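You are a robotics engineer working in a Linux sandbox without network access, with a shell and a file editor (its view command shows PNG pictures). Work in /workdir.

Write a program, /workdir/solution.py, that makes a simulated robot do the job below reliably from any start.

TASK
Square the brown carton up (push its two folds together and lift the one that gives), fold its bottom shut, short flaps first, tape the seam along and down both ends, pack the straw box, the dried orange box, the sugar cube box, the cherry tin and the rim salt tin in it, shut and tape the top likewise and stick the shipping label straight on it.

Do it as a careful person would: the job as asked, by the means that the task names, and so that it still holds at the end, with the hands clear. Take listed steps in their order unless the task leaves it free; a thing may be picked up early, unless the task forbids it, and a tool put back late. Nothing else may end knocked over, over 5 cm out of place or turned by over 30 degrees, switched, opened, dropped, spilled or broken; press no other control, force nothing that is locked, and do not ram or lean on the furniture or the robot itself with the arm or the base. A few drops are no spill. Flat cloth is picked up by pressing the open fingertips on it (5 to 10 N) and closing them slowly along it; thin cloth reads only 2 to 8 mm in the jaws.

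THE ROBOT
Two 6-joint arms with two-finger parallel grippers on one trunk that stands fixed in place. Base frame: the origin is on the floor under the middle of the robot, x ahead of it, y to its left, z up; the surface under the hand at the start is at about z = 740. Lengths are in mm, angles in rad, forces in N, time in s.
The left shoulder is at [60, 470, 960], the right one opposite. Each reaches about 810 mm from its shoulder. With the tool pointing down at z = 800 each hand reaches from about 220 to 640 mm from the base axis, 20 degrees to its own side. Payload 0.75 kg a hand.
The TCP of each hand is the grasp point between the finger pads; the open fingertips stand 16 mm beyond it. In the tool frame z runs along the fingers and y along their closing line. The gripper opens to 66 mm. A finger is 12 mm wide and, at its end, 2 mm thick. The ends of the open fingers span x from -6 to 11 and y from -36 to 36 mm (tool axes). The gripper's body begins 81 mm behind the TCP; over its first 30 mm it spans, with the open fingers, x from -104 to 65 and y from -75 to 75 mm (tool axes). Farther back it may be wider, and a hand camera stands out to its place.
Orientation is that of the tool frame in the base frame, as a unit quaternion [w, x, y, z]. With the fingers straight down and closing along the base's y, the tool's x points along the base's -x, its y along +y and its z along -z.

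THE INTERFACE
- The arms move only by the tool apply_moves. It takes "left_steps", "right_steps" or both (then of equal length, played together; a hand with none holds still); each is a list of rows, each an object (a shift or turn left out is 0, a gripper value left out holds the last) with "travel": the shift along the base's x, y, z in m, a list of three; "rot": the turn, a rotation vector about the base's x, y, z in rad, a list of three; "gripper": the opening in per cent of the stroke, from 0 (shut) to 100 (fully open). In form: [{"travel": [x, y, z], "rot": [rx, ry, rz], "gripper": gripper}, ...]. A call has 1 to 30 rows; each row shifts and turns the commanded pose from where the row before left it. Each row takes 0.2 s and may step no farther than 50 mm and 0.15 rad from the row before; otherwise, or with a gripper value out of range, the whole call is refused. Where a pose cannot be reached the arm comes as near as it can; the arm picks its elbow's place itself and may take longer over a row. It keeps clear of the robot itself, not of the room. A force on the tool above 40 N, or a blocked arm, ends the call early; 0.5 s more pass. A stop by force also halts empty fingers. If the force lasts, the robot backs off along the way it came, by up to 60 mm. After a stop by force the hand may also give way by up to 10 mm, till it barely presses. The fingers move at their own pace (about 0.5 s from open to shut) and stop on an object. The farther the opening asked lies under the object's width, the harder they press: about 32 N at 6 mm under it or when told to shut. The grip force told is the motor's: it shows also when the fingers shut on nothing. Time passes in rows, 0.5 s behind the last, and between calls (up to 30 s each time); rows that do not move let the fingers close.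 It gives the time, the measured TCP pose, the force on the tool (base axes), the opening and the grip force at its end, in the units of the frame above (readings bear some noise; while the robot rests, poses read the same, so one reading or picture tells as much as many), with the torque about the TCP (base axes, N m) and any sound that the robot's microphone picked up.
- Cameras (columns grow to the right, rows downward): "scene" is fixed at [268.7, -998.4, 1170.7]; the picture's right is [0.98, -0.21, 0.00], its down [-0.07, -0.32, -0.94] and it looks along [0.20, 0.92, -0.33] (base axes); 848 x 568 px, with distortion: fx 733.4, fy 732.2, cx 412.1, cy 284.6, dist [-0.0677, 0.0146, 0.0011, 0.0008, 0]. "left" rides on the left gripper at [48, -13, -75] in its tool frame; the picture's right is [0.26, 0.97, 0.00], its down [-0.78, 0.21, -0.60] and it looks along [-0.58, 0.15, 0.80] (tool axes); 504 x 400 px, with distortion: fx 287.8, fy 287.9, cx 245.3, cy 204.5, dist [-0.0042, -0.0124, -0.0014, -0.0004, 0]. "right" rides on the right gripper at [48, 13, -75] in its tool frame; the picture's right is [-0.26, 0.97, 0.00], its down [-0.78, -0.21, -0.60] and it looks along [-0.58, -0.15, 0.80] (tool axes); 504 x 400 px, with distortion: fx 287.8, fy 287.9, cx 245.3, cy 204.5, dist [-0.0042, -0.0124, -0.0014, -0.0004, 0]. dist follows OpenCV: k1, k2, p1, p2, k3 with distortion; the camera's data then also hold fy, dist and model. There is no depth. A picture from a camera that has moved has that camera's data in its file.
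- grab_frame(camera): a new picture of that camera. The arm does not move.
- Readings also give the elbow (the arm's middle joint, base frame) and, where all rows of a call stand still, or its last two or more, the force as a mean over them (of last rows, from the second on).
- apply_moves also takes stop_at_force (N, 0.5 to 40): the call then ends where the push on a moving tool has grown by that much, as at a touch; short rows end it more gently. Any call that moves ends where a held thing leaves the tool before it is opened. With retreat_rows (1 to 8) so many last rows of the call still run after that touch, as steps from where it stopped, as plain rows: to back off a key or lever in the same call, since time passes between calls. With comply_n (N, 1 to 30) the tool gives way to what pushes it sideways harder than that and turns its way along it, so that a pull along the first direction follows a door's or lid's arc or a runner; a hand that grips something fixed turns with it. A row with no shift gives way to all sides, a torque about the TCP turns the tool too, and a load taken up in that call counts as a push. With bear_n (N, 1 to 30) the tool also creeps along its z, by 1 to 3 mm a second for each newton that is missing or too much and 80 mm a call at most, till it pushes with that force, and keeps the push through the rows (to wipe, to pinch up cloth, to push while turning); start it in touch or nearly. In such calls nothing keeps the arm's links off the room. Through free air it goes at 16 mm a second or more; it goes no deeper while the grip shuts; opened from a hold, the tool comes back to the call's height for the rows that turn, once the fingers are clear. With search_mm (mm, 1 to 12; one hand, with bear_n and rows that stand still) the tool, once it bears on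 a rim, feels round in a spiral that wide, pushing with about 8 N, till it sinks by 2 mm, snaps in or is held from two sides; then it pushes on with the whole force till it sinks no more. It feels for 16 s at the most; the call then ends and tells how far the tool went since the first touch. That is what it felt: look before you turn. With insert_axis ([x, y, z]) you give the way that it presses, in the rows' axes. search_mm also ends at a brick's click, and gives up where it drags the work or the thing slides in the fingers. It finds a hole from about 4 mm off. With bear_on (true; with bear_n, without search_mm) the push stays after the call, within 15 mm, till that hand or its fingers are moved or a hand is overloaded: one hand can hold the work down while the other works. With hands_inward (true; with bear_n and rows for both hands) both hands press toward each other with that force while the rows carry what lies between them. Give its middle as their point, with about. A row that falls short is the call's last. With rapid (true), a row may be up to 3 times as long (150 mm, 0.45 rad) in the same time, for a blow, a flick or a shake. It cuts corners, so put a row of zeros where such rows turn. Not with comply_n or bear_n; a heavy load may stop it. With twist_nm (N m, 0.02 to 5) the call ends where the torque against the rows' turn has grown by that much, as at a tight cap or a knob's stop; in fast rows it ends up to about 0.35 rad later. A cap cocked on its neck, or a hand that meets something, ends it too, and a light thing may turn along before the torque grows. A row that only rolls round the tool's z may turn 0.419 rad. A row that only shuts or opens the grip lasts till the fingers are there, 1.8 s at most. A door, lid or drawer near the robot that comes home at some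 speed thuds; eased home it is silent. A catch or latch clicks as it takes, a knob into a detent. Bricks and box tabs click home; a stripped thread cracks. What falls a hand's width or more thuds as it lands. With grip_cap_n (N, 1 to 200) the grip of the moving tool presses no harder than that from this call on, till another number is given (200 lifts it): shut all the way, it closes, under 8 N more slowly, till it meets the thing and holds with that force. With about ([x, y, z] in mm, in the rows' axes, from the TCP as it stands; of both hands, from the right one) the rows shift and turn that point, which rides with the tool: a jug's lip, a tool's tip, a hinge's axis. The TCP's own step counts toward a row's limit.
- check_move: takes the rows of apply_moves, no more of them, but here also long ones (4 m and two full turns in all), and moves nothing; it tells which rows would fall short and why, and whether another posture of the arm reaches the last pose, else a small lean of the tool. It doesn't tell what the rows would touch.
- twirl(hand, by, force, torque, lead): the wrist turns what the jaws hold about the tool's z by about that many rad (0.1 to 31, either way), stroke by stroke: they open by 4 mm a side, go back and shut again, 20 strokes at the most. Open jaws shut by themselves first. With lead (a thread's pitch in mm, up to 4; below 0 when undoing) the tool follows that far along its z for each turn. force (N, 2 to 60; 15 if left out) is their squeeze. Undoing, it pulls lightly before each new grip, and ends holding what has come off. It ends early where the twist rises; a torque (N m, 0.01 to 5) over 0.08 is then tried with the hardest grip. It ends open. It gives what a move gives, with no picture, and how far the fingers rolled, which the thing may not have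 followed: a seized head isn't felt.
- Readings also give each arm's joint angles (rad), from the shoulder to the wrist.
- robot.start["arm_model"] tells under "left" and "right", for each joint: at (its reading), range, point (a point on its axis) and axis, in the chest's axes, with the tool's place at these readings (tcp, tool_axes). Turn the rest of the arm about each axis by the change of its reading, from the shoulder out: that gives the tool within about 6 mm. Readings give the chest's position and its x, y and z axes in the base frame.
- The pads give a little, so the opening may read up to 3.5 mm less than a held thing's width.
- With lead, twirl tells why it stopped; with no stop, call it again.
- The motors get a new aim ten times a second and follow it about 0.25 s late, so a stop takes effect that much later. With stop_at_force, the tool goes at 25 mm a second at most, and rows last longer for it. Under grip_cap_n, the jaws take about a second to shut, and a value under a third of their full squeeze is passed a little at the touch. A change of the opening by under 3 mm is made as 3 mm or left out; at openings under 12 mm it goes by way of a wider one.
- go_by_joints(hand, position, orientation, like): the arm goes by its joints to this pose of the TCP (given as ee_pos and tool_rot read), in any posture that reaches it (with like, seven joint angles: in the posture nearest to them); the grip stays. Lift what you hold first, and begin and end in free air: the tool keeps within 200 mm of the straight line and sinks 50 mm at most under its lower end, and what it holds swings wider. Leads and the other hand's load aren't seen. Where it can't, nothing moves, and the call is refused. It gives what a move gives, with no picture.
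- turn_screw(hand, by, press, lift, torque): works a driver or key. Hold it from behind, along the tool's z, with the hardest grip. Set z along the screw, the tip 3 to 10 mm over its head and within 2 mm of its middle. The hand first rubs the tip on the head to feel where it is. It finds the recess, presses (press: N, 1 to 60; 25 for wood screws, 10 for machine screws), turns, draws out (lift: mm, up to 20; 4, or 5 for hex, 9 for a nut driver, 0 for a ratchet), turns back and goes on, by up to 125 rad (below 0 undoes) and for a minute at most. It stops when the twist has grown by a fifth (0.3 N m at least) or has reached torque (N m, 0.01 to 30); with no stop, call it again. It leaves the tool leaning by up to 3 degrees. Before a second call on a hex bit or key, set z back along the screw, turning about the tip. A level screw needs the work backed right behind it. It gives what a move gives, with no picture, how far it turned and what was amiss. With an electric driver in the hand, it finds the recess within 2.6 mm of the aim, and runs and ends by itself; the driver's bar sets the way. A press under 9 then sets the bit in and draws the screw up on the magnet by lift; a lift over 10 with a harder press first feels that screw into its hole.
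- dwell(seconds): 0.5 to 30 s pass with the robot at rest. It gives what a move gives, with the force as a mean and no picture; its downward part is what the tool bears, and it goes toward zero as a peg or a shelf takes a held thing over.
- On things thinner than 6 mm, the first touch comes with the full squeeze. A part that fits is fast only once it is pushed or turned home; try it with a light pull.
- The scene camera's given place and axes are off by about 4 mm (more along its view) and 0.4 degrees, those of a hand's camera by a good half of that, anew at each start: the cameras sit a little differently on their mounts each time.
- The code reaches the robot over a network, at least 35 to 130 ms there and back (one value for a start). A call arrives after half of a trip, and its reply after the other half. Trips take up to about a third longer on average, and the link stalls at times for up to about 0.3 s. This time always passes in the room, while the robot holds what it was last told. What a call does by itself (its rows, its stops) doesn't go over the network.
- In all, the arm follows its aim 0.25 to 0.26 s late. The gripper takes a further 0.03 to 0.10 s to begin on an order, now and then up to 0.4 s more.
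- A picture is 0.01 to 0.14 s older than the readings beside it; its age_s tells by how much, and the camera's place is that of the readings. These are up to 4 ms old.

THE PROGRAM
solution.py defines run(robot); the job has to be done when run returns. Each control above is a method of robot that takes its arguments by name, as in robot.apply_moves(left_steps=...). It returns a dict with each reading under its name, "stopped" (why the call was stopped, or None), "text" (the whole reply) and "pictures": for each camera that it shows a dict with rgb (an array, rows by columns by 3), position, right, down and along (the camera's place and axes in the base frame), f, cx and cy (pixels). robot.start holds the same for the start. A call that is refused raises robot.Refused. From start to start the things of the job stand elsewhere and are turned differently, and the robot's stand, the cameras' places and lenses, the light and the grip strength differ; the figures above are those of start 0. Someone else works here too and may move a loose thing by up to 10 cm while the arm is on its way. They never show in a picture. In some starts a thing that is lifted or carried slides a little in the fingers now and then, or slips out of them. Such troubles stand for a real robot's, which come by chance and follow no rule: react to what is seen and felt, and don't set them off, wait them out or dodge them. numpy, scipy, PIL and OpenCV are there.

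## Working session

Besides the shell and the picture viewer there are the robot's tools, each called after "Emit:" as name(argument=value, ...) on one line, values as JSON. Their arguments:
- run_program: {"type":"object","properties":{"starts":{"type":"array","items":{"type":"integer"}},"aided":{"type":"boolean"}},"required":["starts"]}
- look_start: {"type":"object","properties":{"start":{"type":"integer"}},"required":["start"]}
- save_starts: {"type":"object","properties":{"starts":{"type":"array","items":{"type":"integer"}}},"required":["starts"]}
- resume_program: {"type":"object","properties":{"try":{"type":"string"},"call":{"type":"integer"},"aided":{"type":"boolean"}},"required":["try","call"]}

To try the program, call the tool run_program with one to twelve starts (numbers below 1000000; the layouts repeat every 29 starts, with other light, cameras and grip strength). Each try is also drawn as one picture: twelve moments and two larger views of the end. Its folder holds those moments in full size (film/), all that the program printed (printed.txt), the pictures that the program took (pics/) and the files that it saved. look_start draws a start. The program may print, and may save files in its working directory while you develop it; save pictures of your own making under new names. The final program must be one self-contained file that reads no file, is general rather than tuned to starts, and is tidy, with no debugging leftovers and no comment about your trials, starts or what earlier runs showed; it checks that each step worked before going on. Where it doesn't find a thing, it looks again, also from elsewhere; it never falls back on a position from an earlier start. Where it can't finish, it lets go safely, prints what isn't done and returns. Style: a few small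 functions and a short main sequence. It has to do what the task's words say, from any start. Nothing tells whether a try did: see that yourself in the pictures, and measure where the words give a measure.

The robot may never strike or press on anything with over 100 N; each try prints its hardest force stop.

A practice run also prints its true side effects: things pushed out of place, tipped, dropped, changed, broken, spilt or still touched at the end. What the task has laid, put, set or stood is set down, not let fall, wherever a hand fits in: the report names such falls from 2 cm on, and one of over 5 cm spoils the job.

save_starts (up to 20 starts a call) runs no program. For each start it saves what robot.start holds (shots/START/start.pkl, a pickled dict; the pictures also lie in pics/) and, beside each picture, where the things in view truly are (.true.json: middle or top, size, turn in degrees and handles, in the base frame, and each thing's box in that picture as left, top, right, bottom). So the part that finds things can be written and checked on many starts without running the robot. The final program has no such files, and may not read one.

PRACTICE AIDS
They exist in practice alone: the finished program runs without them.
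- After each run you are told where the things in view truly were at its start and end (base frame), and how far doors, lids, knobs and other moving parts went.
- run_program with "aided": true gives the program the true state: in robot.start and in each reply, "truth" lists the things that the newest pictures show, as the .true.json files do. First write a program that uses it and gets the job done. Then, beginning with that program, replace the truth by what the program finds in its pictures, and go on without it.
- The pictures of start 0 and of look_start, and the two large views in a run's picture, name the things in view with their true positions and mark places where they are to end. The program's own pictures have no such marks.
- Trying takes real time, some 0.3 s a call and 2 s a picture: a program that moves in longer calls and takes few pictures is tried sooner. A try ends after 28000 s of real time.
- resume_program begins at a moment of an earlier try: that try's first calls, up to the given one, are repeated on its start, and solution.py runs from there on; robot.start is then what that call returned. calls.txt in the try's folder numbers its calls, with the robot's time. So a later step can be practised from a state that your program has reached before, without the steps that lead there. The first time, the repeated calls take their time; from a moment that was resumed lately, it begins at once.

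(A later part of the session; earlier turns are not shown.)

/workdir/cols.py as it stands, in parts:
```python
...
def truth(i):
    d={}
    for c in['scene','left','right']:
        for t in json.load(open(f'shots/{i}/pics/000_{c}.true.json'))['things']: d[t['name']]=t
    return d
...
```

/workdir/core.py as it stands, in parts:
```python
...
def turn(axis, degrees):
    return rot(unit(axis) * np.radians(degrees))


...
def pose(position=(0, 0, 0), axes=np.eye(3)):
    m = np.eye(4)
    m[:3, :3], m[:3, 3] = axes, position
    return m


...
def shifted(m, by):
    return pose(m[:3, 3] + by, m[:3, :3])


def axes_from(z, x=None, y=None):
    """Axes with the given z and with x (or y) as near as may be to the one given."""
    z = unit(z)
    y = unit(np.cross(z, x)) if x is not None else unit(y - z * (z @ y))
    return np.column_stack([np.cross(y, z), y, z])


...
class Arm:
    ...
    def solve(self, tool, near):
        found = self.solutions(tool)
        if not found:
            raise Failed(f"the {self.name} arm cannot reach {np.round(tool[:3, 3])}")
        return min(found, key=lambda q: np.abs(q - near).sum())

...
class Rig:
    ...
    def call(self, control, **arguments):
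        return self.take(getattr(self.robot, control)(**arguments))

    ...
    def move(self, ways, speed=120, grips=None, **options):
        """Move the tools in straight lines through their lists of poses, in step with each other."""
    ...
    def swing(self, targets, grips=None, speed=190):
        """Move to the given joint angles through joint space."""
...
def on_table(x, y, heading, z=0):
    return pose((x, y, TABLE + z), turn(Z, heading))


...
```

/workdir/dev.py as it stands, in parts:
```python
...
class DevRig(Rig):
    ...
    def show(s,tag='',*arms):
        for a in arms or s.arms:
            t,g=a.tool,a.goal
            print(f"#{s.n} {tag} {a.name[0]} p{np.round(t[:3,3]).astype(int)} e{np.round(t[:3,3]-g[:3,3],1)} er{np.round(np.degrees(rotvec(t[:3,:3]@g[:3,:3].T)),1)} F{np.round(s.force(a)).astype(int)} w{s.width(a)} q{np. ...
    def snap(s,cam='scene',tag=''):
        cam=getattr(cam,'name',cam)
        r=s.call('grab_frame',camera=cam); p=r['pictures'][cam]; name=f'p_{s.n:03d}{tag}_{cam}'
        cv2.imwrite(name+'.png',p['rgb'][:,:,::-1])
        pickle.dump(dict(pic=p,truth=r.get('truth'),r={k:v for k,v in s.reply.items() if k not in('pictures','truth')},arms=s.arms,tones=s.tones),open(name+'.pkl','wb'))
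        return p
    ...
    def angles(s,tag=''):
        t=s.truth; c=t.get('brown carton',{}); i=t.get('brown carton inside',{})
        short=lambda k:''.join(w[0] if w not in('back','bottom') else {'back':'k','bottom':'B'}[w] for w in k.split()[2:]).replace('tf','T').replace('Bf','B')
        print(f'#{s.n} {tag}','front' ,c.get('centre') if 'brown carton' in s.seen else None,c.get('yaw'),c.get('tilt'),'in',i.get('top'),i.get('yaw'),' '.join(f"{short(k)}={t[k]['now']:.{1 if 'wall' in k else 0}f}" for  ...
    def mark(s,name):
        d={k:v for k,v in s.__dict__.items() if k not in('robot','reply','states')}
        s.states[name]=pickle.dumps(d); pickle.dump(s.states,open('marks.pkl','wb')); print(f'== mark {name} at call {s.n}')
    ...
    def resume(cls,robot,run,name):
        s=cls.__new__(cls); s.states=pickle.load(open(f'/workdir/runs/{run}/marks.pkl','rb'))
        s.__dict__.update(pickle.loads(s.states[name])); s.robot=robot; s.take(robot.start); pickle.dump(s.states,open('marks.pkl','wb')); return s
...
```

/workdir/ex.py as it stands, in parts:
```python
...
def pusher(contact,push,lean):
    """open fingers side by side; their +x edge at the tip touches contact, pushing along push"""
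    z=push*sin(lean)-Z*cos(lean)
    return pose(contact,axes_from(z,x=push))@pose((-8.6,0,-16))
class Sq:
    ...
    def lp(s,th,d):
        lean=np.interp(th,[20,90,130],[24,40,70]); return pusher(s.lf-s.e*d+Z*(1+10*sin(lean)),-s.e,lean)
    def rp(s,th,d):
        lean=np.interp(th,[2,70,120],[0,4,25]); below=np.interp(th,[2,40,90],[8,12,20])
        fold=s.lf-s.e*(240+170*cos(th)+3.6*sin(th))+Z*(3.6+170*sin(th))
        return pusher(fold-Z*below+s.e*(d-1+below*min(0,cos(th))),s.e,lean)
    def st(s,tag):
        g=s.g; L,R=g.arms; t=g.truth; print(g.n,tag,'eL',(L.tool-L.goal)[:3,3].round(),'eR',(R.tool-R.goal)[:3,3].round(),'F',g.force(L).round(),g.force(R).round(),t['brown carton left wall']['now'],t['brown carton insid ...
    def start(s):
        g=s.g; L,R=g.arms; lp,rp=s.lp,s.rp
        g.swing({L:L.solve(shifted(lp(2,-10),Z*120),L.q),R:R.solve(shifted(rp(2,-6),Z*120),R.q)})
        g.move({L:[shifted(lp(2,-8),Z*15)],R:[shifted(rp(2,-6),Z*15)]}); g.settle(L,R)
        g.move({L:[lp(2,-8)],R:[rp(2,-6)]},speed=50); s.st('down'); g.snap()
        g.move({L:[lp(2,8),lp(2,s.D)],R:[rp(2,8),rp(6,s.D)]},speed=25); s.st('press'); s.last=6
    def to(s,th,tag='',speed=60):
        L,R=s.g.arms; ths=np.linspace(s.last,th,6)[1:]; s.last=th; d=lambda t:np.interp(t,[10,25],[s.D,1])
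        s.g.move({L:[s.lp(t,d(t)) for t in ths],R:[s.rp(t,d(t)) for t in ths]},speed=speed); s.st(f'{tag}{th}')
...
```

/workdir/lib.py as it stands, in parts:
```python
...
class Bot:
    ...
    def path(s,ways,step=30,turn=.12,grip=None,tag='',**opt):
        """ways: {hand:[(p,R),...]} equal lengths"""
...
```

```bash
cd /workdir; cat dev.py ex.py gun.py mont.py solution.py
```

```text
import pickle,sys,os
from core import *
np.set_printoptions(suppress=True,linewidth=200,precision=2)
class DevRig(Rig):
    n=0; verbose=True
    def __init__(s,robot):
        s.truth={}; s.mem={}; s.states={}; super().__init__(robot)
    def take(s,r):
        s.seen=[]
        for t in r.get('truth') or []: s.truth[t['name']]=t; s.seen.append(t['name'])
        return super().take(r)
    def call(s,control,**k):
        r=super().call(control,**k); s.n+=1
        extra=[l for l in r['text'].split('\n') if not l.startswith(('stops so far','left_','right_','time_s','chest','left joints','right joints','pictures','truth'))]
        if extra and control!='grab_frame': print(f'  #{s.n} >>',extra)
        return r
    def show(s,tag='',*arms):
        for a in arms or s.arms:
            t,g=a.tool,a.goal
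            print(f"#{s.n} {tag} {a.name[0]} p{np.round(t[:3,3]).astype(int)} e{np.round(t[:3,3]-g[:3,3],1)} er{np.round(np.degrees(rotvec(t[:3,:3]@g[:3,:3].T)),1)} F{np.round(s.force(a)).astype(int)} w{s.width(a)} q{np.round(a.read,1)}")
    def snap(s,cam='scene',tag=''):
        cam=getattr(cam,'name',cam)
        r=s.call('grab_frame',camera=cam); p=r['pictures'][cam]; name=f'p_{s.n:03d}{tag}_{cam}'
        cv2.imwrite(name+'.png',p['rgb'][:,:,::-1])
        pickle.dump(dict(pic=p,truth=r.get('truth'),r={k:v for k,v in s.reply.items() if k not in('pictures','truth')},arms=s.arms,tones=s.tones),open(name+'.pkl','wb'))
        return p
    def look(s,arm=None,tag=''):
        name=arm.name if arm else 'scene'
        view=View(s.snap(name,tag),arm); s.tones.setdefault(name,view.balance(s.tones.get(name))); return view
    def angles(s,tag=''):
        t=s.truth; c=t.get('brown carton',{}); i=t.get('brown carton inside',{})
        short=lambda k:''.join(w[0] if w not in('back','bottom') else {'back':'k','bottom':'B'}[w] for w in k.split()[2:]).replace('tf','T').replace('Bf','B')
        print(f'#{s.n} {tag}','front' ,c.get('centre') if 'brown carton' in s.seen else None,c.get('yaw'),c.get('tilt'),'in',i.get('top'),i.get('yaw'),' '.join(f"{short(k)}={t[k]['now']:.{1 if 'wall' in k else 0}f}" for k in sorted(s.seen) if 'now' in t[k] and 'carton' in k and abs(t[k]['now'])>.9 and 'back wall' not in k))
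    def mark(s,name):
        d={k:v for k,v in s.__dict__.items() if k not in('robot','reply','states')}
        s.states[name]=pickle.dumps(d); pickle.dump(s.states,open('marks.pkl','wb')); print(f'== mark {name} at call {s.n}')
    @classmethod
    def resume(cls,robot,run,name):
        s=cls.__new__(cls); s.states=pickle.load(open(f'/workdir/runs/{run}/marks.pkl','rb'))
        s.__dict__.update(pickle.loads(s.states[name])); s.robot=robot; s.take(robot.start); pickle.dump(s.states,open('marks.pkl','wb')); return s
DOWN=turn(Y,180)
def cal0(rig):
    rig.left.offset=np.radians([0.53,-0.1,0.1,-0.14,-2.0,0.3]); rig.left.mount=vec(3.8,1.4,-3.6,*np.radians([.19,-.43,0]))
    rig.right.offset=np.radians([1.48,0.0,-0.02,-3.08,-1.0,1.97]); rig.right.mount=vec(-1.9,-.2,2.5,*np.radians([-.25,-.15,0]))
    for a in rig.arms: rig.resync(a)
def viewpose(arm,eye,at,down):
    return pose(eye,axes_from(np.array(at,float)-eye,y=np.array(down,float)))@inverse(arm.camera)
def load(f):
    d=pickle.load(open(f,'rb')); cam=f.split('_')[-1][:-4]
    arm={'left':d['arms'][0],'right':d['arms'][1]}.get(cam); v=View(d['pic'],arm); v.d=d; v.balance(d.get('tones',{}).get(cam)); return v
def ortho(v,frame,ur,vr,s=3,grid=20,gamma=.55):
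    """picture of the xy plane of frame; x to the right, y up"""
    u=np.arange(ur[0],ur[1],1/s); w=np.arange(vr[1],vr[0],-1/s); U,V=np.meshgrid(u,w)
    uv=v.project(apply(frame,np.stack([U,V,0*U],-1))).astype(np.float32)
    im=cv2.remap(v.rgb[:,:,::-1],uv[...,0],uv[...,1],cv2.INTER_CUBIC); im=np.clip(255*(im/255.)**gamma,0,255).astype(np.uint8); o=im.copy()
    for a in range(int(np.ceil(ur[0]/grid))*grid,ur[1],grid):
        c=int((a-ur[0])*s); cv2.line(o,(c,0),(c,9999),(0,255,0),1); cv2.putText(im,str(a),(c+2,12),0,.4,(0,255,255),1)
    for a in range(int(np.ceil(vr[0]/grid))*grid,vr[1],grid):
        c=int((vr[1]-a)*s); cv2.line(o,(0,c),(9999,c),(0,255,0),1); cv2.putText(im,str(a),(2,c-2),0,.4,(0,255,255),1)
    return cv2.addWeighted(im,.75,o,.25,0)
from dev import *
def pusher(contact,push,lean):
    """open fingers side by side; their +x edge at the tip touches contact, pushing along push"""
    z=push*sin(lean)-Z*cos(lean)
    return pose(contact,axes_from(z,x=push))@pose((-8.6,0,-16))
class Sq:
    def __init__(s,g,F,D=25): s.g=g; s.e=F[:3,1]; s.lf=F[:3,3]+s.e*205; s.D=D; s.last=2
    def lp(s,th,d):
        lean=np.interp(th,[20,90,130],[24,40,70]); return pusher(s.lf-s.e*d+Z*(1+10*sin(lean)),-s.e,lean)
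    def rp(s,th,d):
        lean=np.interp(th,[2,70,120],[0,4,25]); below=np.interp(th,[2,40,90],[8,12,20])
        fold=s.lf-s.e*(240+170*cos(th)+3.6*sin(th))+Z*(3.6+170*sin(th))
        return pusher(fold-Z*below+s.e*(d-1+below*min(0,cos(th))),s.e,lean)
    def st(s,tag):
        g=s.g; L,R=g.arms; t=g.truth; print(g.n,tag,'eL',(L.tool-L.goal)[:3,3].round(),'eR',(R.tool-R.goal)[:3,3].round(),'F',g.force(L).round(),g.force(R).round(),t['brown carton left wall']['now'],t['brown carton inside']['top'])
    def start(s):
        g=s.g; L,R=g.arms; lp,rp=s.lp,s.rp
        g.swing({L:L.solve(shifted(lp(2,-10),Z*120),L.q),R:R.solve(shifted(rp(2,-6),Z*120),R.q)})
        g.move({L:[shifted(lp(2,-8),Z*15)],R:[shifted(rp(2,-6),Z*15)]}); g.settle(L,R)
        g.move({L:[lp(2,-8)],R:[rp(2,-6)]},speed=50); s.st('down'); g.snap()
        g.move({L:[lp(2,8),lp(2,s.D)],R:[rp(2,8),rp(6,s.D)]},speed=25); s.st('press'); s.last=6
    def to(s,th,tag='',speed=60):
        L,R=s.g.arms; ths=np.linspace(s.last,th,6)[1:]; s.last=th; d=lambda t:np.interp(t,[10,25],[s.D,1])
        s.g.move({L:[s.lp(t,d(t)) for t in ths],R:[s.rp(t,d(t)) for t in ths]},speed=speed); s.st(f'{tag}{th}')
    def free(s):
        g=s.g; L,R=g.arms; ths=np.linspace(s.last,25,8)[1:]; s.last=25
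        g.move({L:[s.lp(t,0) for t in ths],R:[s.rp(t,-3) for t in ths]},speed=60); s.st('free')
from ex import *
ROLLER=vec(142,-50,0)
def gun_at(roller,s,psi):
    u=-Z*cos(psi)-s*sin(psi); w=np.cross(Z,s)
    return pose(roller,axes_from(w,x=u))@pose(-ROLLER)
def take_gun(g,G,u=-44,lean=0):
    R=g.right; H=pose((u,-17,-2),turn(Y,-lean)@DOWN); t=G@H
    g.swing({R:R.solve(shifted(t,Z*150),R.q)},{R:44}); g.go(R,shifted(t,Z*40)); g.settle(R); g.go(R,t,speed=50); g.settle(R); g.grip(R,0); g.show('grip',R)
    g.go(R,shifted(t,Z*30),speed=40); g.show('lift',R)
    return H
def gs(g,tag=''):
    t=g.truth['red tape gun']; print(g.n,tag,'gun',t['centre'],t['yaw'],t['tilt'],t.get('handles'),'red tape gun' in g.seen,[k for k in g.seen if 'tape' in k and 'gun' not in k])
import sys,glob,cv2,numpy as np,os
# mont.py run pattern cols scale
run=sorted(glob.glob(f'/workdir/runs/{sys.argv[1]}*'))[-1] if sys.argv[1]!='last' else sorted(glob.glob('/workdir/runs/*'),key=os.path.getmtime)[-1]
fs=sorted(sum([glob.glob(f'{run}/{p}') for p in sys.argv[2].split(',')],[])); cols=int(sys.argv[3]); H=int(sys.argv[4])
ims=[]
for f in fs:
    im=cv2.imread(f); s=H/im.shape[0]
    im=cv2.resize(im,None,fx=s,fy=s,interpolation=cv2.INTER_CUBIC if s>1 else cv2.INTER_AREA)
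    im=np.clip(255*(im/255.)**.75,0,255).astype(np.uint8)
    cv2.putText(im,os.path.basename(f)[:-4],(5,18),0,.6,(0,255,255),2); ims.append(im)
W=max(i.shape[1] for i in ims)
ims=[np.pad(i,((0,H-i.shape[0]),(0,W-i.shape[1]),(0,0))) for i in ims]
while len(ims)%cols: ims.append(ims[0]*0)
cv2.imwrite('/workdir/v/m.png',np.vstack([np.hstack(ims[i:i+cols]) for i in range(0,len(ims),cols)])); print(run,len(fs))
import sys; sys.path.insert(0,'/workdir')
from gun import *
def run(robot):
    g=DevRig.resume(robot,'023_start0','gun'); L,R=g.arms
    H=pose((-44,-17,-2),turn(Y,-8)@DOWN)
    s=-X; P=lambda x,z,psi:gun_at(vec(x,-150,z),s,psi)@H
    t=viewpoint(L,(480,70,900),(470,-150,750),-Z); g.swing({L:L.solve(t,L.q)})
    for psi,x0,x1 in((0,480,440),(-20,460,420),(-36,440,400),(55,500,460),(20,440,480)):
        try:
            g.go(R,P(x0,790,psi)); g.settle(R)
            g.go(R,P(x0,755,psi),speed=30); g.call('dwell',seconds=2); g.show(f'psi{psi}',R)
            g.go(R,P(x1,755,psi),speed=30); g.show('x',R)
            g.go(R,P(x1,795,psi),speed=30); g.show('raise',R); g.snap(L); gs(g)
        except Failed as e: print(e)
```

View /workdir/start0/pics/000_scene.png

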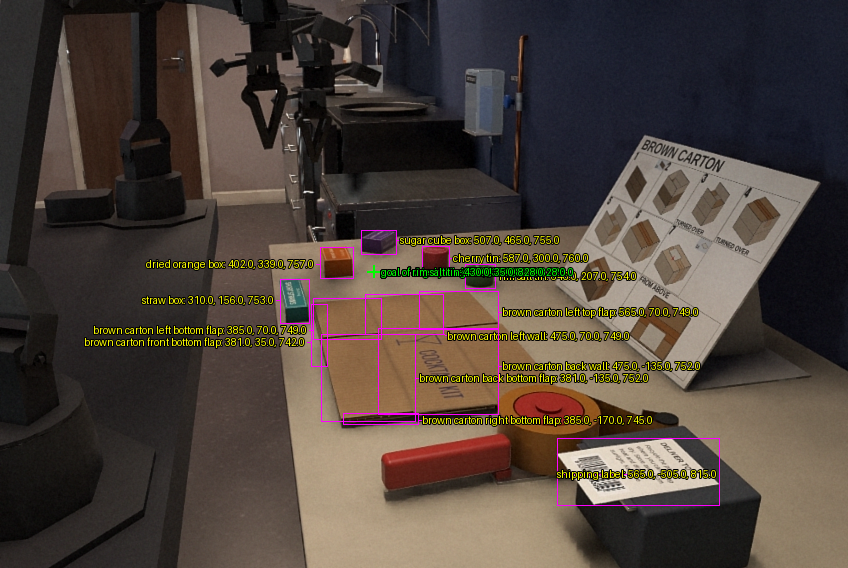

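```bash
cd /workdir; ls start0 start0/pics shots/0 shots/0/pics; cat shots/0/pics/*scene.true.json | head -c 6000; ls runs
```

```text
shots/0:
pics
start.pkl

shots/0/pics:
000_left.json
000_left.png
000_left.true.json
000_right.json
000_right.png
000_right.true.json
000_scene.json
000_scene.png
000_scene.true.json

start0:
pics

start0/pics:
000_left.json
000_left.png
000_right.json
000_right.png
000_scene.json
000_scene.png
{"time_s": 0.0, "things": [{"name": "brown carton", "centre": [475.0, 35.0, 742.0], "size": [240.0, 101.0, 4.0], "yaw": -90.0, "tilt": 0, "foot_top_z": [740.0, 743.0]}, {"name": "straw box", "centre": [310.0, 156.0, 753.0], "size": [140.0, 36.0, 26.0], "yaw": -89.0, "tilt": 0, "foot_top_z": [740.0, 766.0], "box": [280, 279, 309, 323]}, {"name": "brown carton inside", "top": [430.0, 35.0, 828.0], "size": [228.0, 158.0], "yaw": -90.0}, {"name": "dried orange box", "centre": [402.0, 339.0, 757.0], "size": [85.0, 52.0, 34.0], "yaw": -90.0, "tilt": 0, "foot_top_z": [740.0, 774.0], "box": [320, 247, 353, 278]}, {"name": "sugar cube box", "centre": [507.0, 465.0, 755.0], "size": [70.0, 46.0, 30.0], "yaw": -127.0, "tilt": 0, "foot_top_z": [740.0, 770.0], "box": [361, 230, 396, 254]}, {"name": "cherry tin", "centre": [587.0, 300.0, 760.0], "size": [52.0, 52.0, 40.0], "yaw": 159.0, "tilt": 0, "foot_top_z": [740.0, 780.0], "box": [422, 246, 449, 273]}, {"name": "rim salt tin", "centre": [646.0, 207.0, 754.0], "size": [54.0, 54.0, 28.0], "yaw": -94.0, "tilt": 0, "foot_top_z": [740.0, 768.0], "box": [465, 264, 495, 288]}, {"name": "shipping label", "centre": [565.0, -505.0, 815.0], "size": [76.0, 114.0, 0.0], "yaw": -90.0, "tilt": 0, "foot_top_z": [814.0, 816.0], "box": [557, 438, 719, 505]}, {"name": "brown carton left bottom flap", "centre": [385.0, 70.0, 749.0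], "handles": [[350.0, 43.0, 750.0]], "moves": "turns", "axis": [0.0, -1.0, 0.03], "pivot": [428.0, 70.0, 749.0], "now": 0.0, "shut_open": [90.0, 0.0], "box": [313, 298, 381, 339]}, {"name": "brown carton left wall", "centre": [475.0, 70.0, 749.0], "moves": "turns", "axis": [-1.0, 0.0, 0.0], "pivot": [475.0, -15.0, 750.0], "now": 2.0, "shut_open": [90.0, 0.0], "box": [365, 294, 443, 334]}, {"name": "brown carton front bottom flap", "centre": [381.0, 35.0, 742.0], "handles": [[346.0, 74.0, 742.0]], "moves": "turns", "axis": [0.0, 1.0, 0.0], "pivot": [424.0, 35.0, 742.0], "now": 0.0, "shut_open": [90.0, 0.0], "box": [311, 304, 327, 366]}, {"name": "brown carton back bottom flap", "centre": [381.0, -135.0, 752.0], "handles": [[346.0, -174.0, 752.0]], "moves": "turns", "axis": [0.0, -1.0, 0.0], "pivot": [424.0, -135.0, 752.0], "now": 0.0, "shut_open": [90.0, 0.0], "box": [321, 334, 415, 421]}, {"name": "brown carton right bottom flap", "centre": [385.0, -170.0, 745.0], "handles": [[350.0, -143.0, 744.0]], "moves": "turns", "axis": [0.0, 1.0, -0.03], "pivot": [428.0, -170.0, 745.0], "now": -0.0, "shut_open": [90.0, 0.0], "box": [343, 413, 418, 424]}, {"name": "brown carton left top flap", "centre": [565.0, 70.0, 749.0], "handles": [[600.0, 70.0, 749.0]], "moves": "turns", "axis": [0.0, 1.0, -0.03], "pivot": [522.0, 70.0, 749.0], "now": 0.0, "shut_open": [90.0, 0.0], "box": [419, 291, 498, 329]}, {"name": "brown carton back wall", "centre": [475.0, -135.0, 752.0], "moves": "turns", "axis": [-1.0, 0.0, 0.0], "pivot": [475.0, -255.0, 750.0], "now": 178.0, "shut_open": [90.0, 0.0], "box": [378, 328, 498, 414]}, {"name": "brown carton front top flap", "centre": [569.0, 35.0, 742.0], "handles": [[604.0, 35.0, 742.0]], "moves": "turns", "axis": [0.0, -1.0, 0.0], "pivot": [526.0, 35.0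, 742.0], "now": 0.0, "shut_open": [90.0, 0.0]}]}002_start1
004_start0
005_start0
006_start0
006_start3
007_start5
008_start0
009_start0
010_start0
011_start0
012_start0
013_start0
014_start0
015_start0
016_start0
017_start0
018_start0
019_start0
020_start0
021_start0
022_start0
023_start0
024_start0
025_start0
026_start0
```

```bash
cd /workdir; cat > sq2.py <<'E'
from ex import *
class Sq2(Sq):
    def hook(s,th,yaw=90,press=0,W=66):
        drop=np.interp(th,[90,150],[22,12]); t=np.degrees(np.arcsin(drop/W))
        corner=s.lf-s.e*(240+170*cos(th)+3.6*sin(th))+Z*(7.2+170*sin(th))
        tip=corner-Z*(drop+press)+s.e*drop*cos(th)/sin(th)
        R=turn(Z,yaw)@axes_from(-Z,x=s.e)@turn(X,-t)
        return pose(tip,R)@pose((-3.7,W/2,-16))
E
cat > solution.py <<'E'
import sys; sys.path.insert(0,'/workdir')
from sq2 import *
def run(robot):
    g=DevRig.resume(robot,'012_start0','survey'); L,R=g.arms
    F=on_table(*g.mem['place']); s=Sq2(g,F); s.start(); s.to(25)
    lf0=s.lf.copy(); ways={L:[],R:[]}
    for th in np.linspace(25,88,10)[1:]:
        s.lf=lf0-s.e*140*(cos(25)-cos(th))/cos(25)
        ways[L].append(s.lp(th,1)); ways[R].append(s.rp(th,1))
    g.move(ways,speed=70); s.st('88')
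    g.go(R,shifted(s.hook(88,0,-6),-F[:3,0]*33-s.e*4),shifted(s.hook(88,45,-6),-F[:3,0]*15-s.e*3),s.hook(88,90,-6),speed=90); s.st('hook')
    g.go(R,s.hook(90,90,4),speed=40); s.st('press'); g.snap()
    g.go(L,shifted(L.goal,s.e*20+Z*30),shifted(L.goal,s.e*120+Z*200)); s.st('left away')
    g.mem['lf']=s.lf; g.mark('hook')
    last=90
    for top in (110,125,140,152):
        g.go(R,*[s.hook(t,90,4) for t in np.linspace(last,top,6)[1:]],speed=70); s.st(f'top{top}'); g.snap()
        back=top-62
        g.go(R,*[s.hook(t,90,np.interp(t,[back,90],[-8,4]) if back<90 else 4) for t in np.linspace(top,max(back,70),8)[1:]],speed=70); s.st(f'back'); last=max(back,70)
    g.go(R,shifted(R.goal,Z*40-s.e*10),speed=40); s.st('free'); g.snap(); g.angles()
E
```

```text
(no output)
```

Emit:
resume_program(try="012_start0", call=44, aided=true)

```text
start 0: the program ran to its end; ended at 150 s after 29 calls; force stops 1, the hardest at 40 N; side effects: none; picture: runs/027_start0/film.png
truly, at the start (base frame, mm): brown carton middle [475.0, 35.0, 742.0], turned -90.0 degrees; straw box middle [310.0, 156.0, 753.0], turned -89.0 degrees; brown carton inside top [430.0, 35.0, 828.0], turned -90.0 degrees; dried orange box middle [402.0, 339.0, 757.0], turned -90.0 degrees; sugar cube box middle [507.0, 465.0, 755.0], turned -127.0 degrees; cherry tin middle [587.0, 300.0, 760.0], turned 159.0 degrees; rim salt tin middle [646.0, 207.0, 754.0], turned -94.0 degrees; shipping label middle [565.0, -505.0, 815.0], turned -90.0 degrees; brown carton left bottom flap middle [385.0, 70.0, 749.0], turned to 0.0 degrees (shut 90.0, open 0.0); brown carton left wall middle [475.0, 70.0, 749.0], turned to 2.0 degrees (shut 90.0, open 0.0); brown carton front bottom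 flap middle [381.0, 35.0, 742.0], turned to 0.0 degrees (shut 90.0, open 0.0); brown carton back bottom flap middle [381.0, -135.0, 752.0], turned to 0.0 degrees (shut 90.0, open 0.0); brown carton right bottom flap middle [385.0, -170.0, 745.0], turned to -0.0 degrees (shut 90.0, open 0.0); brown carton left top flap middle [565.0, 70.0, 749.0], turned to 0.0 degrees (shut 90.0, open 0.0); brown carton back wall middle [475.0, -135.0, 752.0], turned to 178.0 degrees (shut 90.0, open 0.0); brown carton front top flap middle [569.0, 35.0, 742.0], turned to 0.0 degrees (shut 90.0, open 0.0)
truly, at the end (base frame, mm): straw box middle [310.0, 156.0, 753.0], turned -89.0 degrees; brown carton inside top [457.0, 71.0, 828.0], turned -92.0 degrees; dried orange box middle [402.0, 339.0, 757.0], turned -90.0 degrees; sugar cube box middle [507.0, 465.0, 755.0], turned -127.0 degrees; cherry tin middle [587.0, 300.0, 760.0], turned 159.0 degrees; rim salt tin middle [649.0, 214.0, 754.0], turned -96.0 degrees; shipping label middle [565.0, -505.0, 815.0], turned -90.0 degrees; brown carton right wall middle [495.0, -135.0, 751.0], turned to 6.5 degrees (shut 90.0, open 0.0); brown carton back wall middle [496.0, -99.0, 765.0], turned to 173.5 degrees (shut 90.0, open 0.0); brown carton right bottom flap middle [405.0, -132.0, 751.0], turned to -0.1 degrees (shut 90.0, open 0.0); brown carton back bottom flap middle [402.0, -96.0, 765.0], turned to 0.0 degrees (shut 90.0, open 0.0); brown carton right top flap middle [585.0, -138.0, 751.0], turned to -0.1 degrees (shut 90.0, open 0.0); brown carton back top flap middle [590.0, -102.0, 765.0], turned to 0.0 degrees (shut 90.0, open 0.0); red tape gun middle [514.0, -363.0, 769.0], turned 5.0 degrees; brown carton left wall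 middle [502.0, 105.0, 755.0], turned to 6.5 degrees (shut 90.0, open 0.0); brown carton left bottom flap middle [413.0, 108.0, 755.0], turned to 0.0 degrees (shut 90.0, open 0.0)
truly, parts that move: brown carton left bottom flap turns from 90 (shut) to 0 (open) degrees: 0 at the start, 0 to 0 on the way, 0 at the end; brown carton left wall turns from 90 (shut) to 0 (open) degrees: 2 at the start, 2 to 44.5 on the way, 6.5 at the end; brown carton front bottom flap turns from 90 (shut) to 0 (open) degrees: 0 at the start, 0 to 0 on the way, -0 at the end; brown carton back bottom flap turns from 90 (shut) to 0 (open) degrees: 0 at the start, 0 to 0 on the way, 0 at the end; brown carton right bottom flap turns from 90 (shut) to 0 (open) degrees: -0 at the start, -0.1 to -0 on the way, -0.1 at the end; brown carton left top flap turns from 90 (shut) to 0 (open) degrees: 0 at the start, 0 to 0 on the way, 0 at the end; brown carton back wall turns from 90 (shut) to 0 (open) degrees: 178 at the start, 135.5 to 178 on the way, 173.5 at the end; brown carton front top flap turns from 90 (shut) to 0 (open) degrees: 0 at the start, 0 to 0.4 on the way, 0.4 at the end
50 down eL [ 3. -0.  3.] eR [-1.  0. -0.] F [-4.  3.  4.] [1. 1. 2.] 2.0 [430.0, 35.0, 828.0]
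52 press eL [ 8. 22.  2.] eR [  6. -26.  -3.] F [-18.  27.  14.] [ -8. -23.   0.] 4.2 [437.0, 33.0, 829.0]
53 25 eL [1. 3. 1.] eR [ 2. -8. -1.] F [12. -4. -3.] [11.  1. -4.] 6.5 [432.0, 47.0, 843.0]
  #54 >> ['stopped in row 11 (left hand): the force on the tool passed its limit at 40 N (the readings are from after the stop); the commanded pose is now the measured one']
54 88 eL [0. 0. 0.] eR [0. 0. 0.] F [ 4. -4.  0.] [ 2. -1.  1.] 39.5 [438.0, 0.0, 839.0]
56 hook eL [ 3.  5. -0.] eR [ 2. -3.  6.] F [ 3. -1.  0.] [-12.  -7.  -2.] 40.6 [452.0, 12.0, 847.0]
57 press eL [ 3.  5. -0.] eR [ 4. -2.  8.] F [ 4. -1.  0.] [ 2. -3.  4.] 44.5 [452.0, 9.0, 844.0]
59 left away eL [ 6.  1. 12.] eR [2. 1. 6.] F [ 1. -1. -5.] [-3. -2.  1.] 27.6 [452.0, 41.0, 854.0]
== mark hook at call 59
60 top110 eL [ 7.  2. 13.] eR [1. 1. 6.] F [ 1. -1. -5.] [-11.  -8.  -2.] 27.5 [458.0, 94.0, 852.0]
62 back eL [ 7.  2. 14.] eR [2. 2. 7.] F [ 2. -1. -4.] [12.  5. -1.] 6.5 [457.0, 71.0, 828.0]
63 top125 eL [ 7.  2. 15.] eR [0. 2. 8.] F [ 3. -2. -2.] [-13. -10.  -2.] 6.5 [457.0, 71.0, 828.0]
65 back eL [ 7.  2. 17.] eR [2. 2. 7.] F [ 3. -1. -4.] [12.  4.  0.] 6.5 [457.0, 71.0, 828.0]
66 top140 eL [ 7.  2. 17.] eR [1. 1. 7.] F [ 4. -1. -3.] [-13. -10.  -2.] 6.5 [457.0, 71.0, 828.0]
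68 back eL [ 7.  2. 18.] eR [2. 2. 6.] F [ 5. -1. -2.] [10.  5. -1.] 6.5 [457.0, 71.0, 828.0]
69 top152 eL [ 7.  2. 18.] eR [0. 1. 9.] F [ 4. -0. -2.] [-12. -12.   0.] 6.5 [457.0, 71.0, 828.0]
71 back eL [ 7.  2. 20.] eR [2. 2. 6.] F [ 4. -1. -2.] [12.  6. -0.] 6.5 [457.0, 71.0, 828.0]
72 free eL [ 7.  2. 20.] eR [2. 0. 7.] F [ 4. -2. -1.] [-1.  1. -6.] 6.5 [457.0, 71.0, 828.0]
#73  front None -90.0 0 in [457.0, 71.0, 828.0] -92.0 lw=6.5 rw=6.5
```

```bash
cd /workdir; cat > sq2.py <<'E'
from ex import *
class Sq2(Sq):
    def lp(s,th,d,up=0):
        lean=np.interp(th,[30,90,130],[24,42,70]); return pusher(s.lf-s.e*d+Z*(2+up+10*sin(lean)),-s.e,lean)
    def rp(s,th,d):
        lean=np.interp(th,[2,70,120],[0,4,25]); below=np.interp(th,[2,50,90],[8,8,20])
        fold=s.lf-s.e*(240+170*cos(th)+3.6*sin(th))+Z*(3.6+170*sin(th))
        return pusher(fold-Z*below+s.e*(d-1+below*min(0,cos(th))),s.e,lean)
    def to(s,th,tag='',speed=60):
        L,R=s.g.arms; ths=np.linspace(s.last,th,6)[1:]; s.last=th; d=lambda t:np.interp(t,[25,45],[s.D,1])
        s.g.move({L:[s.lp(t,d(t)) for t in ths],R:[s.rp(t,d(t)) for t in ths]},speed=speed); s.st(f'{tag}{th} span{(L.tool-R.tool)[:3,3]@s.e:.1f}')
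    def hook(s,th,yaw=90,press=0,W=66):
        drop=np.interp(th,[90,150],[22,12]); t=np.degrees(np.arcsin(drop/W))
        corner=s.lf-s.e*(240+170*cos(th)+3.6*sin(th))+Z*(7.2+170*sin(th))
        tip=corner-Z*(drop+press)+s.e*drop*cos(th)/sin(th)
        R=turn(Z,yaw)@axes_from(-Z,x=s.e)@turn(X,-t)
        return pose(tip,R)@pose((-3.7,W/2,-16))
E
cat > solution.py <<'E'
import sys; sys.path.insert(0,'/workdir')
from sq2 import *
def run(robot):
    g=DevRig.resume(robot,'012_start0','survey'); L,R=g.arms
    F=on_table(*g.mem['place']); s=Sq2(g,F); s.start()
    for t in (10,16,25,45,70): s.to(t)
    lf0=s.lf.copy()
    g.move({L:[s.lp(75,1,10)],R:[s.rp(75,1)]})
    s.lf=lf0-s.e*130
    g.move({L:[s.lp(88,1,12)],R:[s.rp(88,1)]},speed=70); s.st('88')
    g.go(R,shifted(s.hook(88,0,-6),-F[:3,0]*33-s.e*4),shifted(s.hook(88,45,-6),-F[:3,0]*15-s.e*3),s.hook(88,90,-6),speed=90); s.st('hook')
    g.go(R,s.hook(90,90,4),speed=40); s.st('press'); g.snap()
    g.go(L,shifted(L.goal,s.e*20+Z*30),shifted(L.goal,s.e*120+Z*200)); s.st('left away')
    g.mem['lf']=s.lf; g.mark('hook')
    last=90
    for top in (110,125,140,152):
        g.go(R,*[s.hook(t,90,4) for t in np.linspace(last,top,6)[1:]],speed=70); s.st(f'top{top}'); g.snap()
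        back=top-62
        g.go(R,*[s.hook(t,90,np.interp(t,[back,90],[-8,4]) if back<90 else 4) for t in np.linspace(top,max(back,70),8)[1:]],speed=70); s.st(f'back'); last=max(back,70)
    g.go(R,shifted(R.goal,Z*40-s.e*10),speed=40); s.st('free'); g.snap(); g.angles()
E
```

```text
(no output)
```

Emit:
resume_program(try="012_start0", call=44, aided=true)

```text
start 0: the program ran to its end; ended at 158 s after 34 calls; force stops 0; side effects: none; picture: runs/028_start0/film.png
truly, at the start (base frame, mm): brown carton middle [475.0, 35.0, 742.0], turned -90.0 degrees; straw box middle [310.0, 156.0, 753.0], turned -89.0 degrees; brown carton inside top [430.0, 35.0, 828.0], turned -90.0 degrees; dried orange box middle [402.0, 339.0, 757.0], turned -90.0 degrees; sugar cube box middle [507.0, 465.0, 755.0], turned -127.0 degrees; cherry tin middle [587.0, 300.0, 760.0], turned 159.0 degrees; rim salt tin middle [646.0, 207.0, 754.0], turned -94.0 degrees; shipping label middle [565.0, -505.0, 815.0], turned -90.0 degrees; brown carton left bottom flap middle [385.0, 70.0, 749.0], turned to 0.0 degrees (shut 90.0, open 0.0); brown carton left wall middle [475.0, 70.0, 749.0], turned to 2.0 degrees (shut 90.0, open 0.0); brown carton front bottom flap middle [381.0, 35.0, 742.0], turned to 0.0 degrees (shut 90.0, open 0.0); brown carton back bottom flap middle [381.0, -135.0, 752.0], turned to 0.0 degrees (shut 90.0, open 0.0); brown carton right bottom flap middle [385.0, -170.0, 745.0], turned to -0.0 degrees (shut 90.0, open 0.0); brown carton left top flap middle [565.0, 70.0, 749.0], turned to 0.0 degrees (shut 90.0, open 0.0); brown carton back wall middle [475.0, -135.0, 752.0], turned to 178.0 degrees (shut 90.0, open 0.0); brown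 carton front top flap middle [569.0, 35.0, 742.0], turned to 0.0 degrees (shut 90.0, open 0.0)
truly, at the end (base frame, mm): straw box middle [310.0, 156.0, 753.0], turned -89.0 degrees; brown carton inside top [450.0, 0.0, 828.0], turned -91.0 degrees; dried orange box middle [402.0, 339.0, 757.0], turned -90.0 degrees; sugar cube box middle [507.0, 465.0, 755.0], turned -127.0 degrees; cherry tin middle [587.0, 300.0, 760.0], turned 159.0 degrees; rim salt tin middle [646.0, 207.0, 754.0], turned -94.0 degrees; shipping label middle [565.0, -505.0, 815.0], turned -90.0 degrees; brown carton back wall middle [492.0, -157.0, 813.0], turned to 156.7 degrees (shut 90.0, open 0.0); brown carton back bottom flap middle [398.0, -155.0, 813.0], turned to 0.0 degrees (shut 90.0, open 0.0); brown carton right wall middle [491.0, -200.0, 776.0], turned to 23.3 degrees (shut 90.0, open 0.0); brown carton back top flap middle [585.0, -158.0, 813.0], turned to 0.0 degrees (shut 90.0, open 0.0); brown carton right bottom flap middle [401.0, -198.0, 776.0], turned to -0.0 degrees (shut 90.0, open 0.0); brown carton right top flap middle [581.0, -201.0, 776.0], turned to -0.0 degrees (shut 90.0, open 0.0); brown carton left wall middle [495.0, 42.0, 779.0], turned to 23.3 degrees (shut 90.0, open 0.0); brown carton left bottom flap middle [405.0, 44.0, 779.0], turned to 0.0 degrees (shut 90.0, open 0.0); red tape gun middle [514.0, -363.0, 769.0], turned 5.0 degrees
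truly, parts that move: brown carton left bottom flap turns from 90 (shut) to 0 (open) degrees: 0 at the start, 0 to 0 on the way, 0 at the end; brown carton left wall turns from 90 (shut) to 0 (open) degrees: 2 at the start, 2 to 103.6 on the way, 23.3 at the end; brown carton front bottom flap turns from 90 (shut) to 0 (open) degrees: 0 at the start, 0 to 0.6 on the way, 0.6 at the end; brown carton back bottom flap turns from 90 (shut) to 0 (open) degrees: 0 at the start, 0 to 0 on the way, 0 at the end; brown carton right bottom flap turns from 90 (shut) to 0 (open) degrees: -0 at the start, -0 to -0 on the way, -0 at the end; brown carton left top flap turns from 90 (shut) to 0 (open) degrees: 0 at the start, 0 to 0 on the way, 0 at the end; brown carton back wall turns from 90 (shut) to 0 (open) degrees: 178 at the start, 76.4 to 178 on the way, 156.7 at the end; brown carton front top flap turns from 90 (shut) to 0 (open) degrees: 0 at the start, 0 to 0.3 on the way, 0.3 at the end
50 down eL [-2.  0.  2.] eR [2. 1. 1.] F [-6.  5.  7.] [-4. -1.  3.] 2.0 [430.0, 35.0, 828.0]
52 press eL [ 8. 23.  1.] eR [  8. -27.  -2.] F [-18.  29.  15.] [ -8. -22.  -1.] 5.3 [438.0, 33.0, 829.0]
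53 10 span432.5 eL [ 8. 23.  0.] eR [  9. -27.  -4.] F [-15.  27.  15.] [  0. -18.  -5.] 8.9 [438.0, 32.0, 829.0]
54 16 span428.4 eL [ 8. 23.  1.] eR [  9. -27.  -3.] F [-15.  27.  14.] [ -0. -19.  -3.] 15.2 [438.0, 32.0, 829.0]
55 25 span417.9 eL [ 9. 23.  1.] eR [  9. -25.   2.] F [-12.  26.  14.] [ -3. -18.   0.] 26.1 [438.0, 32.0, 829.0]
56 45 span394.0 eL [2. 2. 1.] eR [ 2. -5. -1.] F [10. -3. -6.] [-1. -4. -6.] 41.5 [432.0, 36.0, 832.0]
57 70 span335.2 eL [2. 4. 2.] eR [ 2. -5.  4.] F [2. 3. 3.] [-12. -12.   1.] 68.4 [432.0, 35.0, 831.0]
59 88 eL [ 1.  4. -1.] eR [ 2. -1.  6.] F [-10.   9.   3.] [9. 3. 1.] 90.6 [432.0, -99.0, 837.0]
61 hook eL [ 1.  2. -2.] eR [ 0. -2.  0.] F [-7.  6.  3.] [-12.  -7.  -2.] 92.8 [443.0, -109.0, 836.0]
62 press eL [ 1.  2. -2.] eR [ 3. -1.  6.] F [-6.  7.  1.] [-0. -2.  6.] 96.0 [445.0, -110.0, 836.0]
64 left away eL [1. 1. 0.] eR [ 1. -0.  3.] F [-0. -1. -6.] [-5. -5.  3.] 91.2 [443.0, -100.0, 828.0]
== mark hook at call 64
65 top110 eL [1. 0. 2.] eR [-0.  2.  9.] F [ 1. -2. -5.] [-11.  -6.   4.] 103.5 [445.0, -79.0, 828.0]
67 back eL [1. 1. 4.] eR [ 0.  0. -0.] F [ 2. -2. -5.] [12.  5. -0.] 38.8 [446.0, -34.0, 828.0]
68 top125 eL [1. 1. 5.] eR [-0. -1.  0.] F [ 4. -1. -3.] [-11.  -8.  -1.] 38.8 [446.0, -34.0, 828.0]
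70 back eL [1. 1. 6.] eR [-0.  0.  1.] F [ 5. -2. -3.] [12.  5. -0.] 38.8 [446.0, -34.0, 828.0]
71 top140 eL [1. 1. 7.] eR [-0. -1.  1.] F [ 5. -2. -2.] [-13. -11.  -1.] 33.5 [448.0, -20.0, 828.0]
73 back eL [1. 1. 7.] eR [-0.  0.  1.] F [ 5. -2. -1.] [11.  6. -1.] 32.2 [447.0, -20.0, 828.0]
74 top152 eL [1. 1. 8.] eR [-1. -1.  4.] F [ 4. -2. -2.] [-12. -12.   2.] 23.4 [450.0, 0.0, 828.0]
76 back eL [2. 1. 9.] eR [-2.  1.  2.] F [ 3. -2. -2.] [13.  6. -1.] 23.3 [450.0, 0.0, 828.0]
77 free eL [2. 1. 9.] eR [-1.  1.  0.] F [ 4. -2. -2.] [-1.  1. -6.] 23.3 [450.0, 0.0, 828.0]
#78  front None -91.0 0 in [450.0, 0.0, 828.0] -91.0 lw=23.3 rw=23.3
```

```bash
cd /workdir
cat > solution.py <<'E'
import sys; sys.path.insert(0,'/workdir')
from sq2 import *
def run(robot):
    g=DevRig.resume(robot,'012_start0','survey'); L,R=g.arms
    t=pusher(vec(450,150,980),-Y,42); g.swing({L:L.solve(t,L.q)}); g.show('start',L)
    for i in range(5):
        g.go(R,shifted(R.goal,Y*40*(-1)**i),speed=30); g.show('idle',L)
    g.go(L,shifted(t,Z*30),t); g.show('moved',L)
    for i in range(4):
        g.move({R:[shifted(R.goal,Y*40*(-1)**i)],L:[t]},speed=30); g.show('zero rows',L)
    g.go(L,shifted(t,-Z*30),t); g.show('moved up',L)
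    for i in range(4):
        g.call('dwell',seconds=3); g.show('dwell',L)
    for i in range(4):
        g.go(R,shifted(R.goal,Y*40*(-1)**i),speed=30); g.show('idle',L)
    g.go(L,shifted(t,-Z*30),t); g.show('moved up',L)
E
```

```text
(no output)
```

Emit:
resume_program(try="012_start0", call=44, aided=true)

```text
start 0: the program ran to its end; ended at 142 s after 21 calls; force stops 0; side effects: none; picture: runs/029_start0/film.png
truly, at the start (base frame, mm): brown carton middle [475.0, 35.0, 742.0], turned -90.0 degrees; straw box middle [310.0, 156.0, 753.0], turned -89.0 degrees; brown carton inside top [430.0, 35.0, 828.0], turned -90.0 degrees; dried orange box middle [402.0, 339.0, 757.0], turned -90.0 degrees; sugar cube box middle [507.0, 465.0, 755.0], turned -127.0 degrees; cherry tin middle [587.0, 300.0, 760.0], turned 159.0 degrees; rim salt tin middle [646.0, 207.0, 754.0], turned -94.0 degrees; shipping label middle [565.0, -505.0, 815.0], turned -90.0 degrees; brown carton left bottom flap middle [385.0, 70.0, 749.0], turned to 0.0 degrees (shut 90.0, open 0.0); brown carton left wall middle [475.0, 70.0, 749.0], turned to 2.0 degrees (shut 90.0, open 0.0); brown carton front bottom flap middle [381.0, 35.0, 742.0], turned to 0.0 degrees (shut 90.0, open 0.0); brown carton back bottom flap middle [381.0, -135.0, 752.0], turned to 0.0 degrees (shut 90.0, open 0.0); brown carton right bottom flap middle [385.0, -170.0, 745.0], turned to -0.0 degrees (shut 90.0, open 0.0); brown carton left top flap middle [565.0, 70.0, 749.0], turned to 0.0 degrees (shut 90.0, open 0.0); brown carton back wall middle [475.0, -135.0, 752.0], turned to 178.0 degrees (shut 90.0, open 0.0); brown carton front top flap middle [569.0, 35.0, 742.0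], turned to 0.0 degrees (shut 90.0, open 0.0)
truly, at the end (base frame, mm): straw box middle [310.0, 156.0, 753.0], turned -89.0 degrees; brown carton inside top [430.0, 35.0, 828.0], turned -90.0 degrees; dried orange box middle [402.0, 339.0, 757.0], turned -90.0 degrees; sugar cube box middle [507.0, 465.0, 755.0], turned -127.0 degrees; cherry tin middle [587.0, 300.0, 760.0], turned 159.0 degrees; rim salt tin middle [646.0, 207.0, 754.0], turned -94.0 degrees; shipping label middle [565.0, -505.0, 815.0], turned -90.0 degrees; brown carton left wall middle [475.0, 70.0, 749.0], turned to 2.0 degrees (shut 90.0, open 0.0); brown carton left bottom flap middle [385.0, 70.0, 749.0], turned to 0.0 degrees (shut 90.0, open 0.0); brown carton left top flap middle [565.0, 70.0, 749.0], turned to 0.0 degrees (shut 90.0, open 0.0); brown carton front bottom flap middle [381.0, 35.0, 742.0], turned to 0.0 degrees (shut 90.0, open 0.0); brown carton front top flap middle [569.0, 35.0, 742.0], turned to 0.0 degrees (shut 90.0, open 0.0); brown carton back wall middle [475.0, -135.0, 752.0], turned to 178.0 degrees (shut 90.0, open 0.0); brown carton back bottom flap middle [381.0, -135.0, 752.0], turned to 0.0 degrees (shut 90.0, open 0.0); brown carton back top flap middle [569.0, -135.0, 752.0], turned to 0.0 degrees (shut 90.0, open 0.0); brown carton right wall middle [475.0, -170.0, 745.0], turned to 2.0 degrees (shut 90.0, open 0.0)
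truly, parts that move: brown carton left bottom flap turns from 90 (shut) to 0 (open) degrees: 0 at the start, 0 to 0 on the way, 0 at the end; brown carton left wall turns from 90 (shut) to 0 (open) degrees: 2 at the start, 2 to 2 on the way, 2 at the end; brown carton front bottom flap turns from 90 (shut) to 0 (open) degrees: 0 at the start, 0 to 0 on the way, 0 at the end; brown carton back bottom flap turns from 90 (shut) to 0 (open) degrees: 0 at the start, 0 to 0 on the way, 0 at the end; brown carton right bottom flap turns from 90 (shut) to 0 (open) degrees: -0 at the start, -0 to -0 on the way, -0 at the end; brown carton left top flap turns from 90 (shut) to 0 (open) degrees: 0 at the start, 0 to 0 on the way, 0 at the end; brown carton back wall turns from 90 (shut) to 0 (open) degrees: 178 at the start, 178 to 178 on the way, 178 at the end; brown carton front top flap turns from 90 (shut) to 0 (open) degrees: 0 at the start, 0 to 0 on the way, 0 at the end
#45 start l p[451 167 989] e[1.4 0.1 2.5] er[-0.1 -0.3 -0.1] F[-8  4  0] w65.9 q[0.4 0.3 1.6 0.8 1.1 1.6]
#46 idle l p[452 166 989] e[ 1.7 -1.2  3. ] er[-0.2 -0.3 -0.1] F[-8  4  0] w65.9 q[0.4 0.3 1.6 0.8 1.1 1.6]
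#47 idle l p[452 166 988] e[ 1.7 -1.2  2.1] er[-0.2 -0.2 -0.1] F[-5  4  1] w65.9 q[0.4 0.3 1.6 0.8 1.1 1.6]
#48 idle l p[452 166 989] e[ 2.3 -1.3  2.4] er[-0.2 -0.3 -0.1] F[-6  4  0] w65.9 q[0.4 0.3 1.6 0.8 1.1 1.6]
#49 idle l p[452 166 989] e[ 2.3 -1.3  2.4] er[-0.2 -0.3 -0.1] F[-5  2  1] w65.9 q[0.4 0.3 1.6 0.8 1.1 1.6]
#50 idle l p[452 165 989] e[ 2.2 -2.3  2.6] er[-0.2 -0.4 -0.2] F[-4  3  1] w65.9 q[0.4 0.3 1.6 0.8 1.1 1.6]
#51 moved l p[449 166 988] e[-0.9 -1.3  1.9] er[-0.1  0.  -0.4] F[1 0 4] w65.9 q[0.4 0.3 1.6 0.8 1.1 1.6]
#52 zero rows l p[449 166 987] e[-1.2 -1.1  0.9] er[-0.   0.  -0.4] F[0 0 4] w65.9 q[0.4 0.3 1.6 0.8 1.1 1.6]
#53 zero rows l p[449 166 987] e[-1.2 -1.1  0.9] er[-0.   0.  -0.4] F[0 1 3] w65.9 q[0.4 0.3 1.6 0.8 1.1 1.6]
#54 zero rows l p[448 166 986] e[-1.6 -1.1 -0.4] er[-0.   0.3 -0.3] F[-1  1  3] w65.9 q[0.4 0.3 1.6 0.8 1.1 1.6]
#55 zero rows l p[449 166 986] e[-1.4 -1.2 -0.4] er[-0.1  0.3 -0.3] F[-2  1  2] w65.9 q[0.4 0.3 1.6 0.8 1.1 1.6]
#56 moved up l p[449 166 986] e[-0.7 -1.3 -0.4] er[-0.1 -0.   0.1] F[ 1 -1 -5] w65.9 q[0.4 0.3 1.6 0.8 1.1 1.6]
#57 dwell l p[449 166 988] e[-0.6 -1.6  1.5] er[-0.2 -0.1 -0. ] F[ 2 -2 -4] w65.9 q[0.4 0.3 1.6 0.8 1.1 1.6]
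#58 dwell l p[449 165 989] e[-0.6 -1.7  2.7] er[-0.2 -0.2 -0.1] F[ 4 -3 -3] w65.9 q[0.4 0.3 1.6 0.8 1.1 1.6]
#59 dwell l p[449 165 990] e[-0.7 -1.7  3.6] er[-0.3 -0.3 -0.1] F[ 4 -2 -3] w65.9 q[0.4 0.3 1.6 0.8 1.1 1.6]
#60 dwell l p[449 165 991] e[-0.7 -1.7  4.6] er[-0.3 -0.4 -0.1] F[ 4 -2 -2] w65.9 q[0.4 0.3 1.6 0.8 1.1 1.6]
#61 idle l p[450 165 992] e[-0.3 -1.9  6.2] er[-0.4 -0.6 -0.1] F[ 3 -2 -1] w65.9 q[0.4 0.3 1.6 0.8 1.1 1.6]
#62 idle l p[450 165 992] e[-0.3 -1.9  6.2] er[-0.4 -0.6 -0.1] F[ 3 -2 -1] w65.9 q[0.4 0.3 1.6 0.8 1.1 1.6]
#63 idle l p[450 165 993] e[-0.4 -1.8  6.7] er[-0.4 -0.7 -0.1] F[ 4 -2 -2] w65.9 q[0.4 0.3 1.6 0.8 1.1 1.6]
#64 idle l p[449 164 993] e[-1.  -2.6  6.7] er[-0.4 -0.7 -0.2] F[ 4 -2 -1] w65.9 q[0.4 0.3 1.6 0.8 1.1 1.6]
#65 moved up l p[448 166 986] e[-1.6 -0.9 -0.1] er[-0.1 -0.2  0.1] F[ 0 -1 -5] w65.9 q[0.4 0.3 1.6 0.8 1.1 1.6]
```

```bash
cd /workdir; cat > solution.py <<'E'
import sys; sys.path.insert(0,'/workdir')
from sq2 import *
def run(robot):
    g=DevRig.resume(robot,'028_start0','hook'); L,R=g.arms
    F=on_table(*g.mem['place']); s=Sq2(g,F); s.lf=g.mem['lf']
    g.go(R,s.hook(91,90,9),speed=40); g.show('press',R); g.snap(); g.angles()
    k='brown carton left bottom flap'; print(g.truth[k])
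    def P(a,r=60):
        h=vec(*g.truth[k]['pivot'])+(4,-2,0); h[2]=825
        p=h+r*(-X*cos(a)-Y*sin(a))+5*(Y*cos(a)-X*sin(a))
        yaw=np.interp(a,[0,90,150],[-55,-20,-5]); z=turn(Z,yaw)@turn(Y,12)@X
        return pose(p,axes_from(z,y=Z))@pose((0,0,-16))
    g.swing({L:L.solve(shifted(P(-15),Z*130+Y*40),L.q)},{L:0}); g.go(L,P(-15)); g.show('at',L)
    last=-15
    for top in (30,60,90,120,145):
        g.go(L,*[P(a) for a in np.linspace(last,top,8)[1:]],speed=70); g.angles(f'top{top}'); g.show('',L)
        if top>80: g.snap()
        last=max(-10,top-95)
        g.go(L,*[P(a) for a in np.linspace(top,last,8)[1:]],speed=70); g.angles(f'back{last}')
    g.go(L,shifted(L.goal,-X*70+Y*30+Z*30)); g.angles('away'); g.snap()
    g.go(R,shifted(R.goal,Z*12),shifted(R.goal,Z*12-Y*60),shifted(R.goal,Z*80-Y*80),speed=40); g.snap(); g.angles('free')
E
```

```text
(no output)
```

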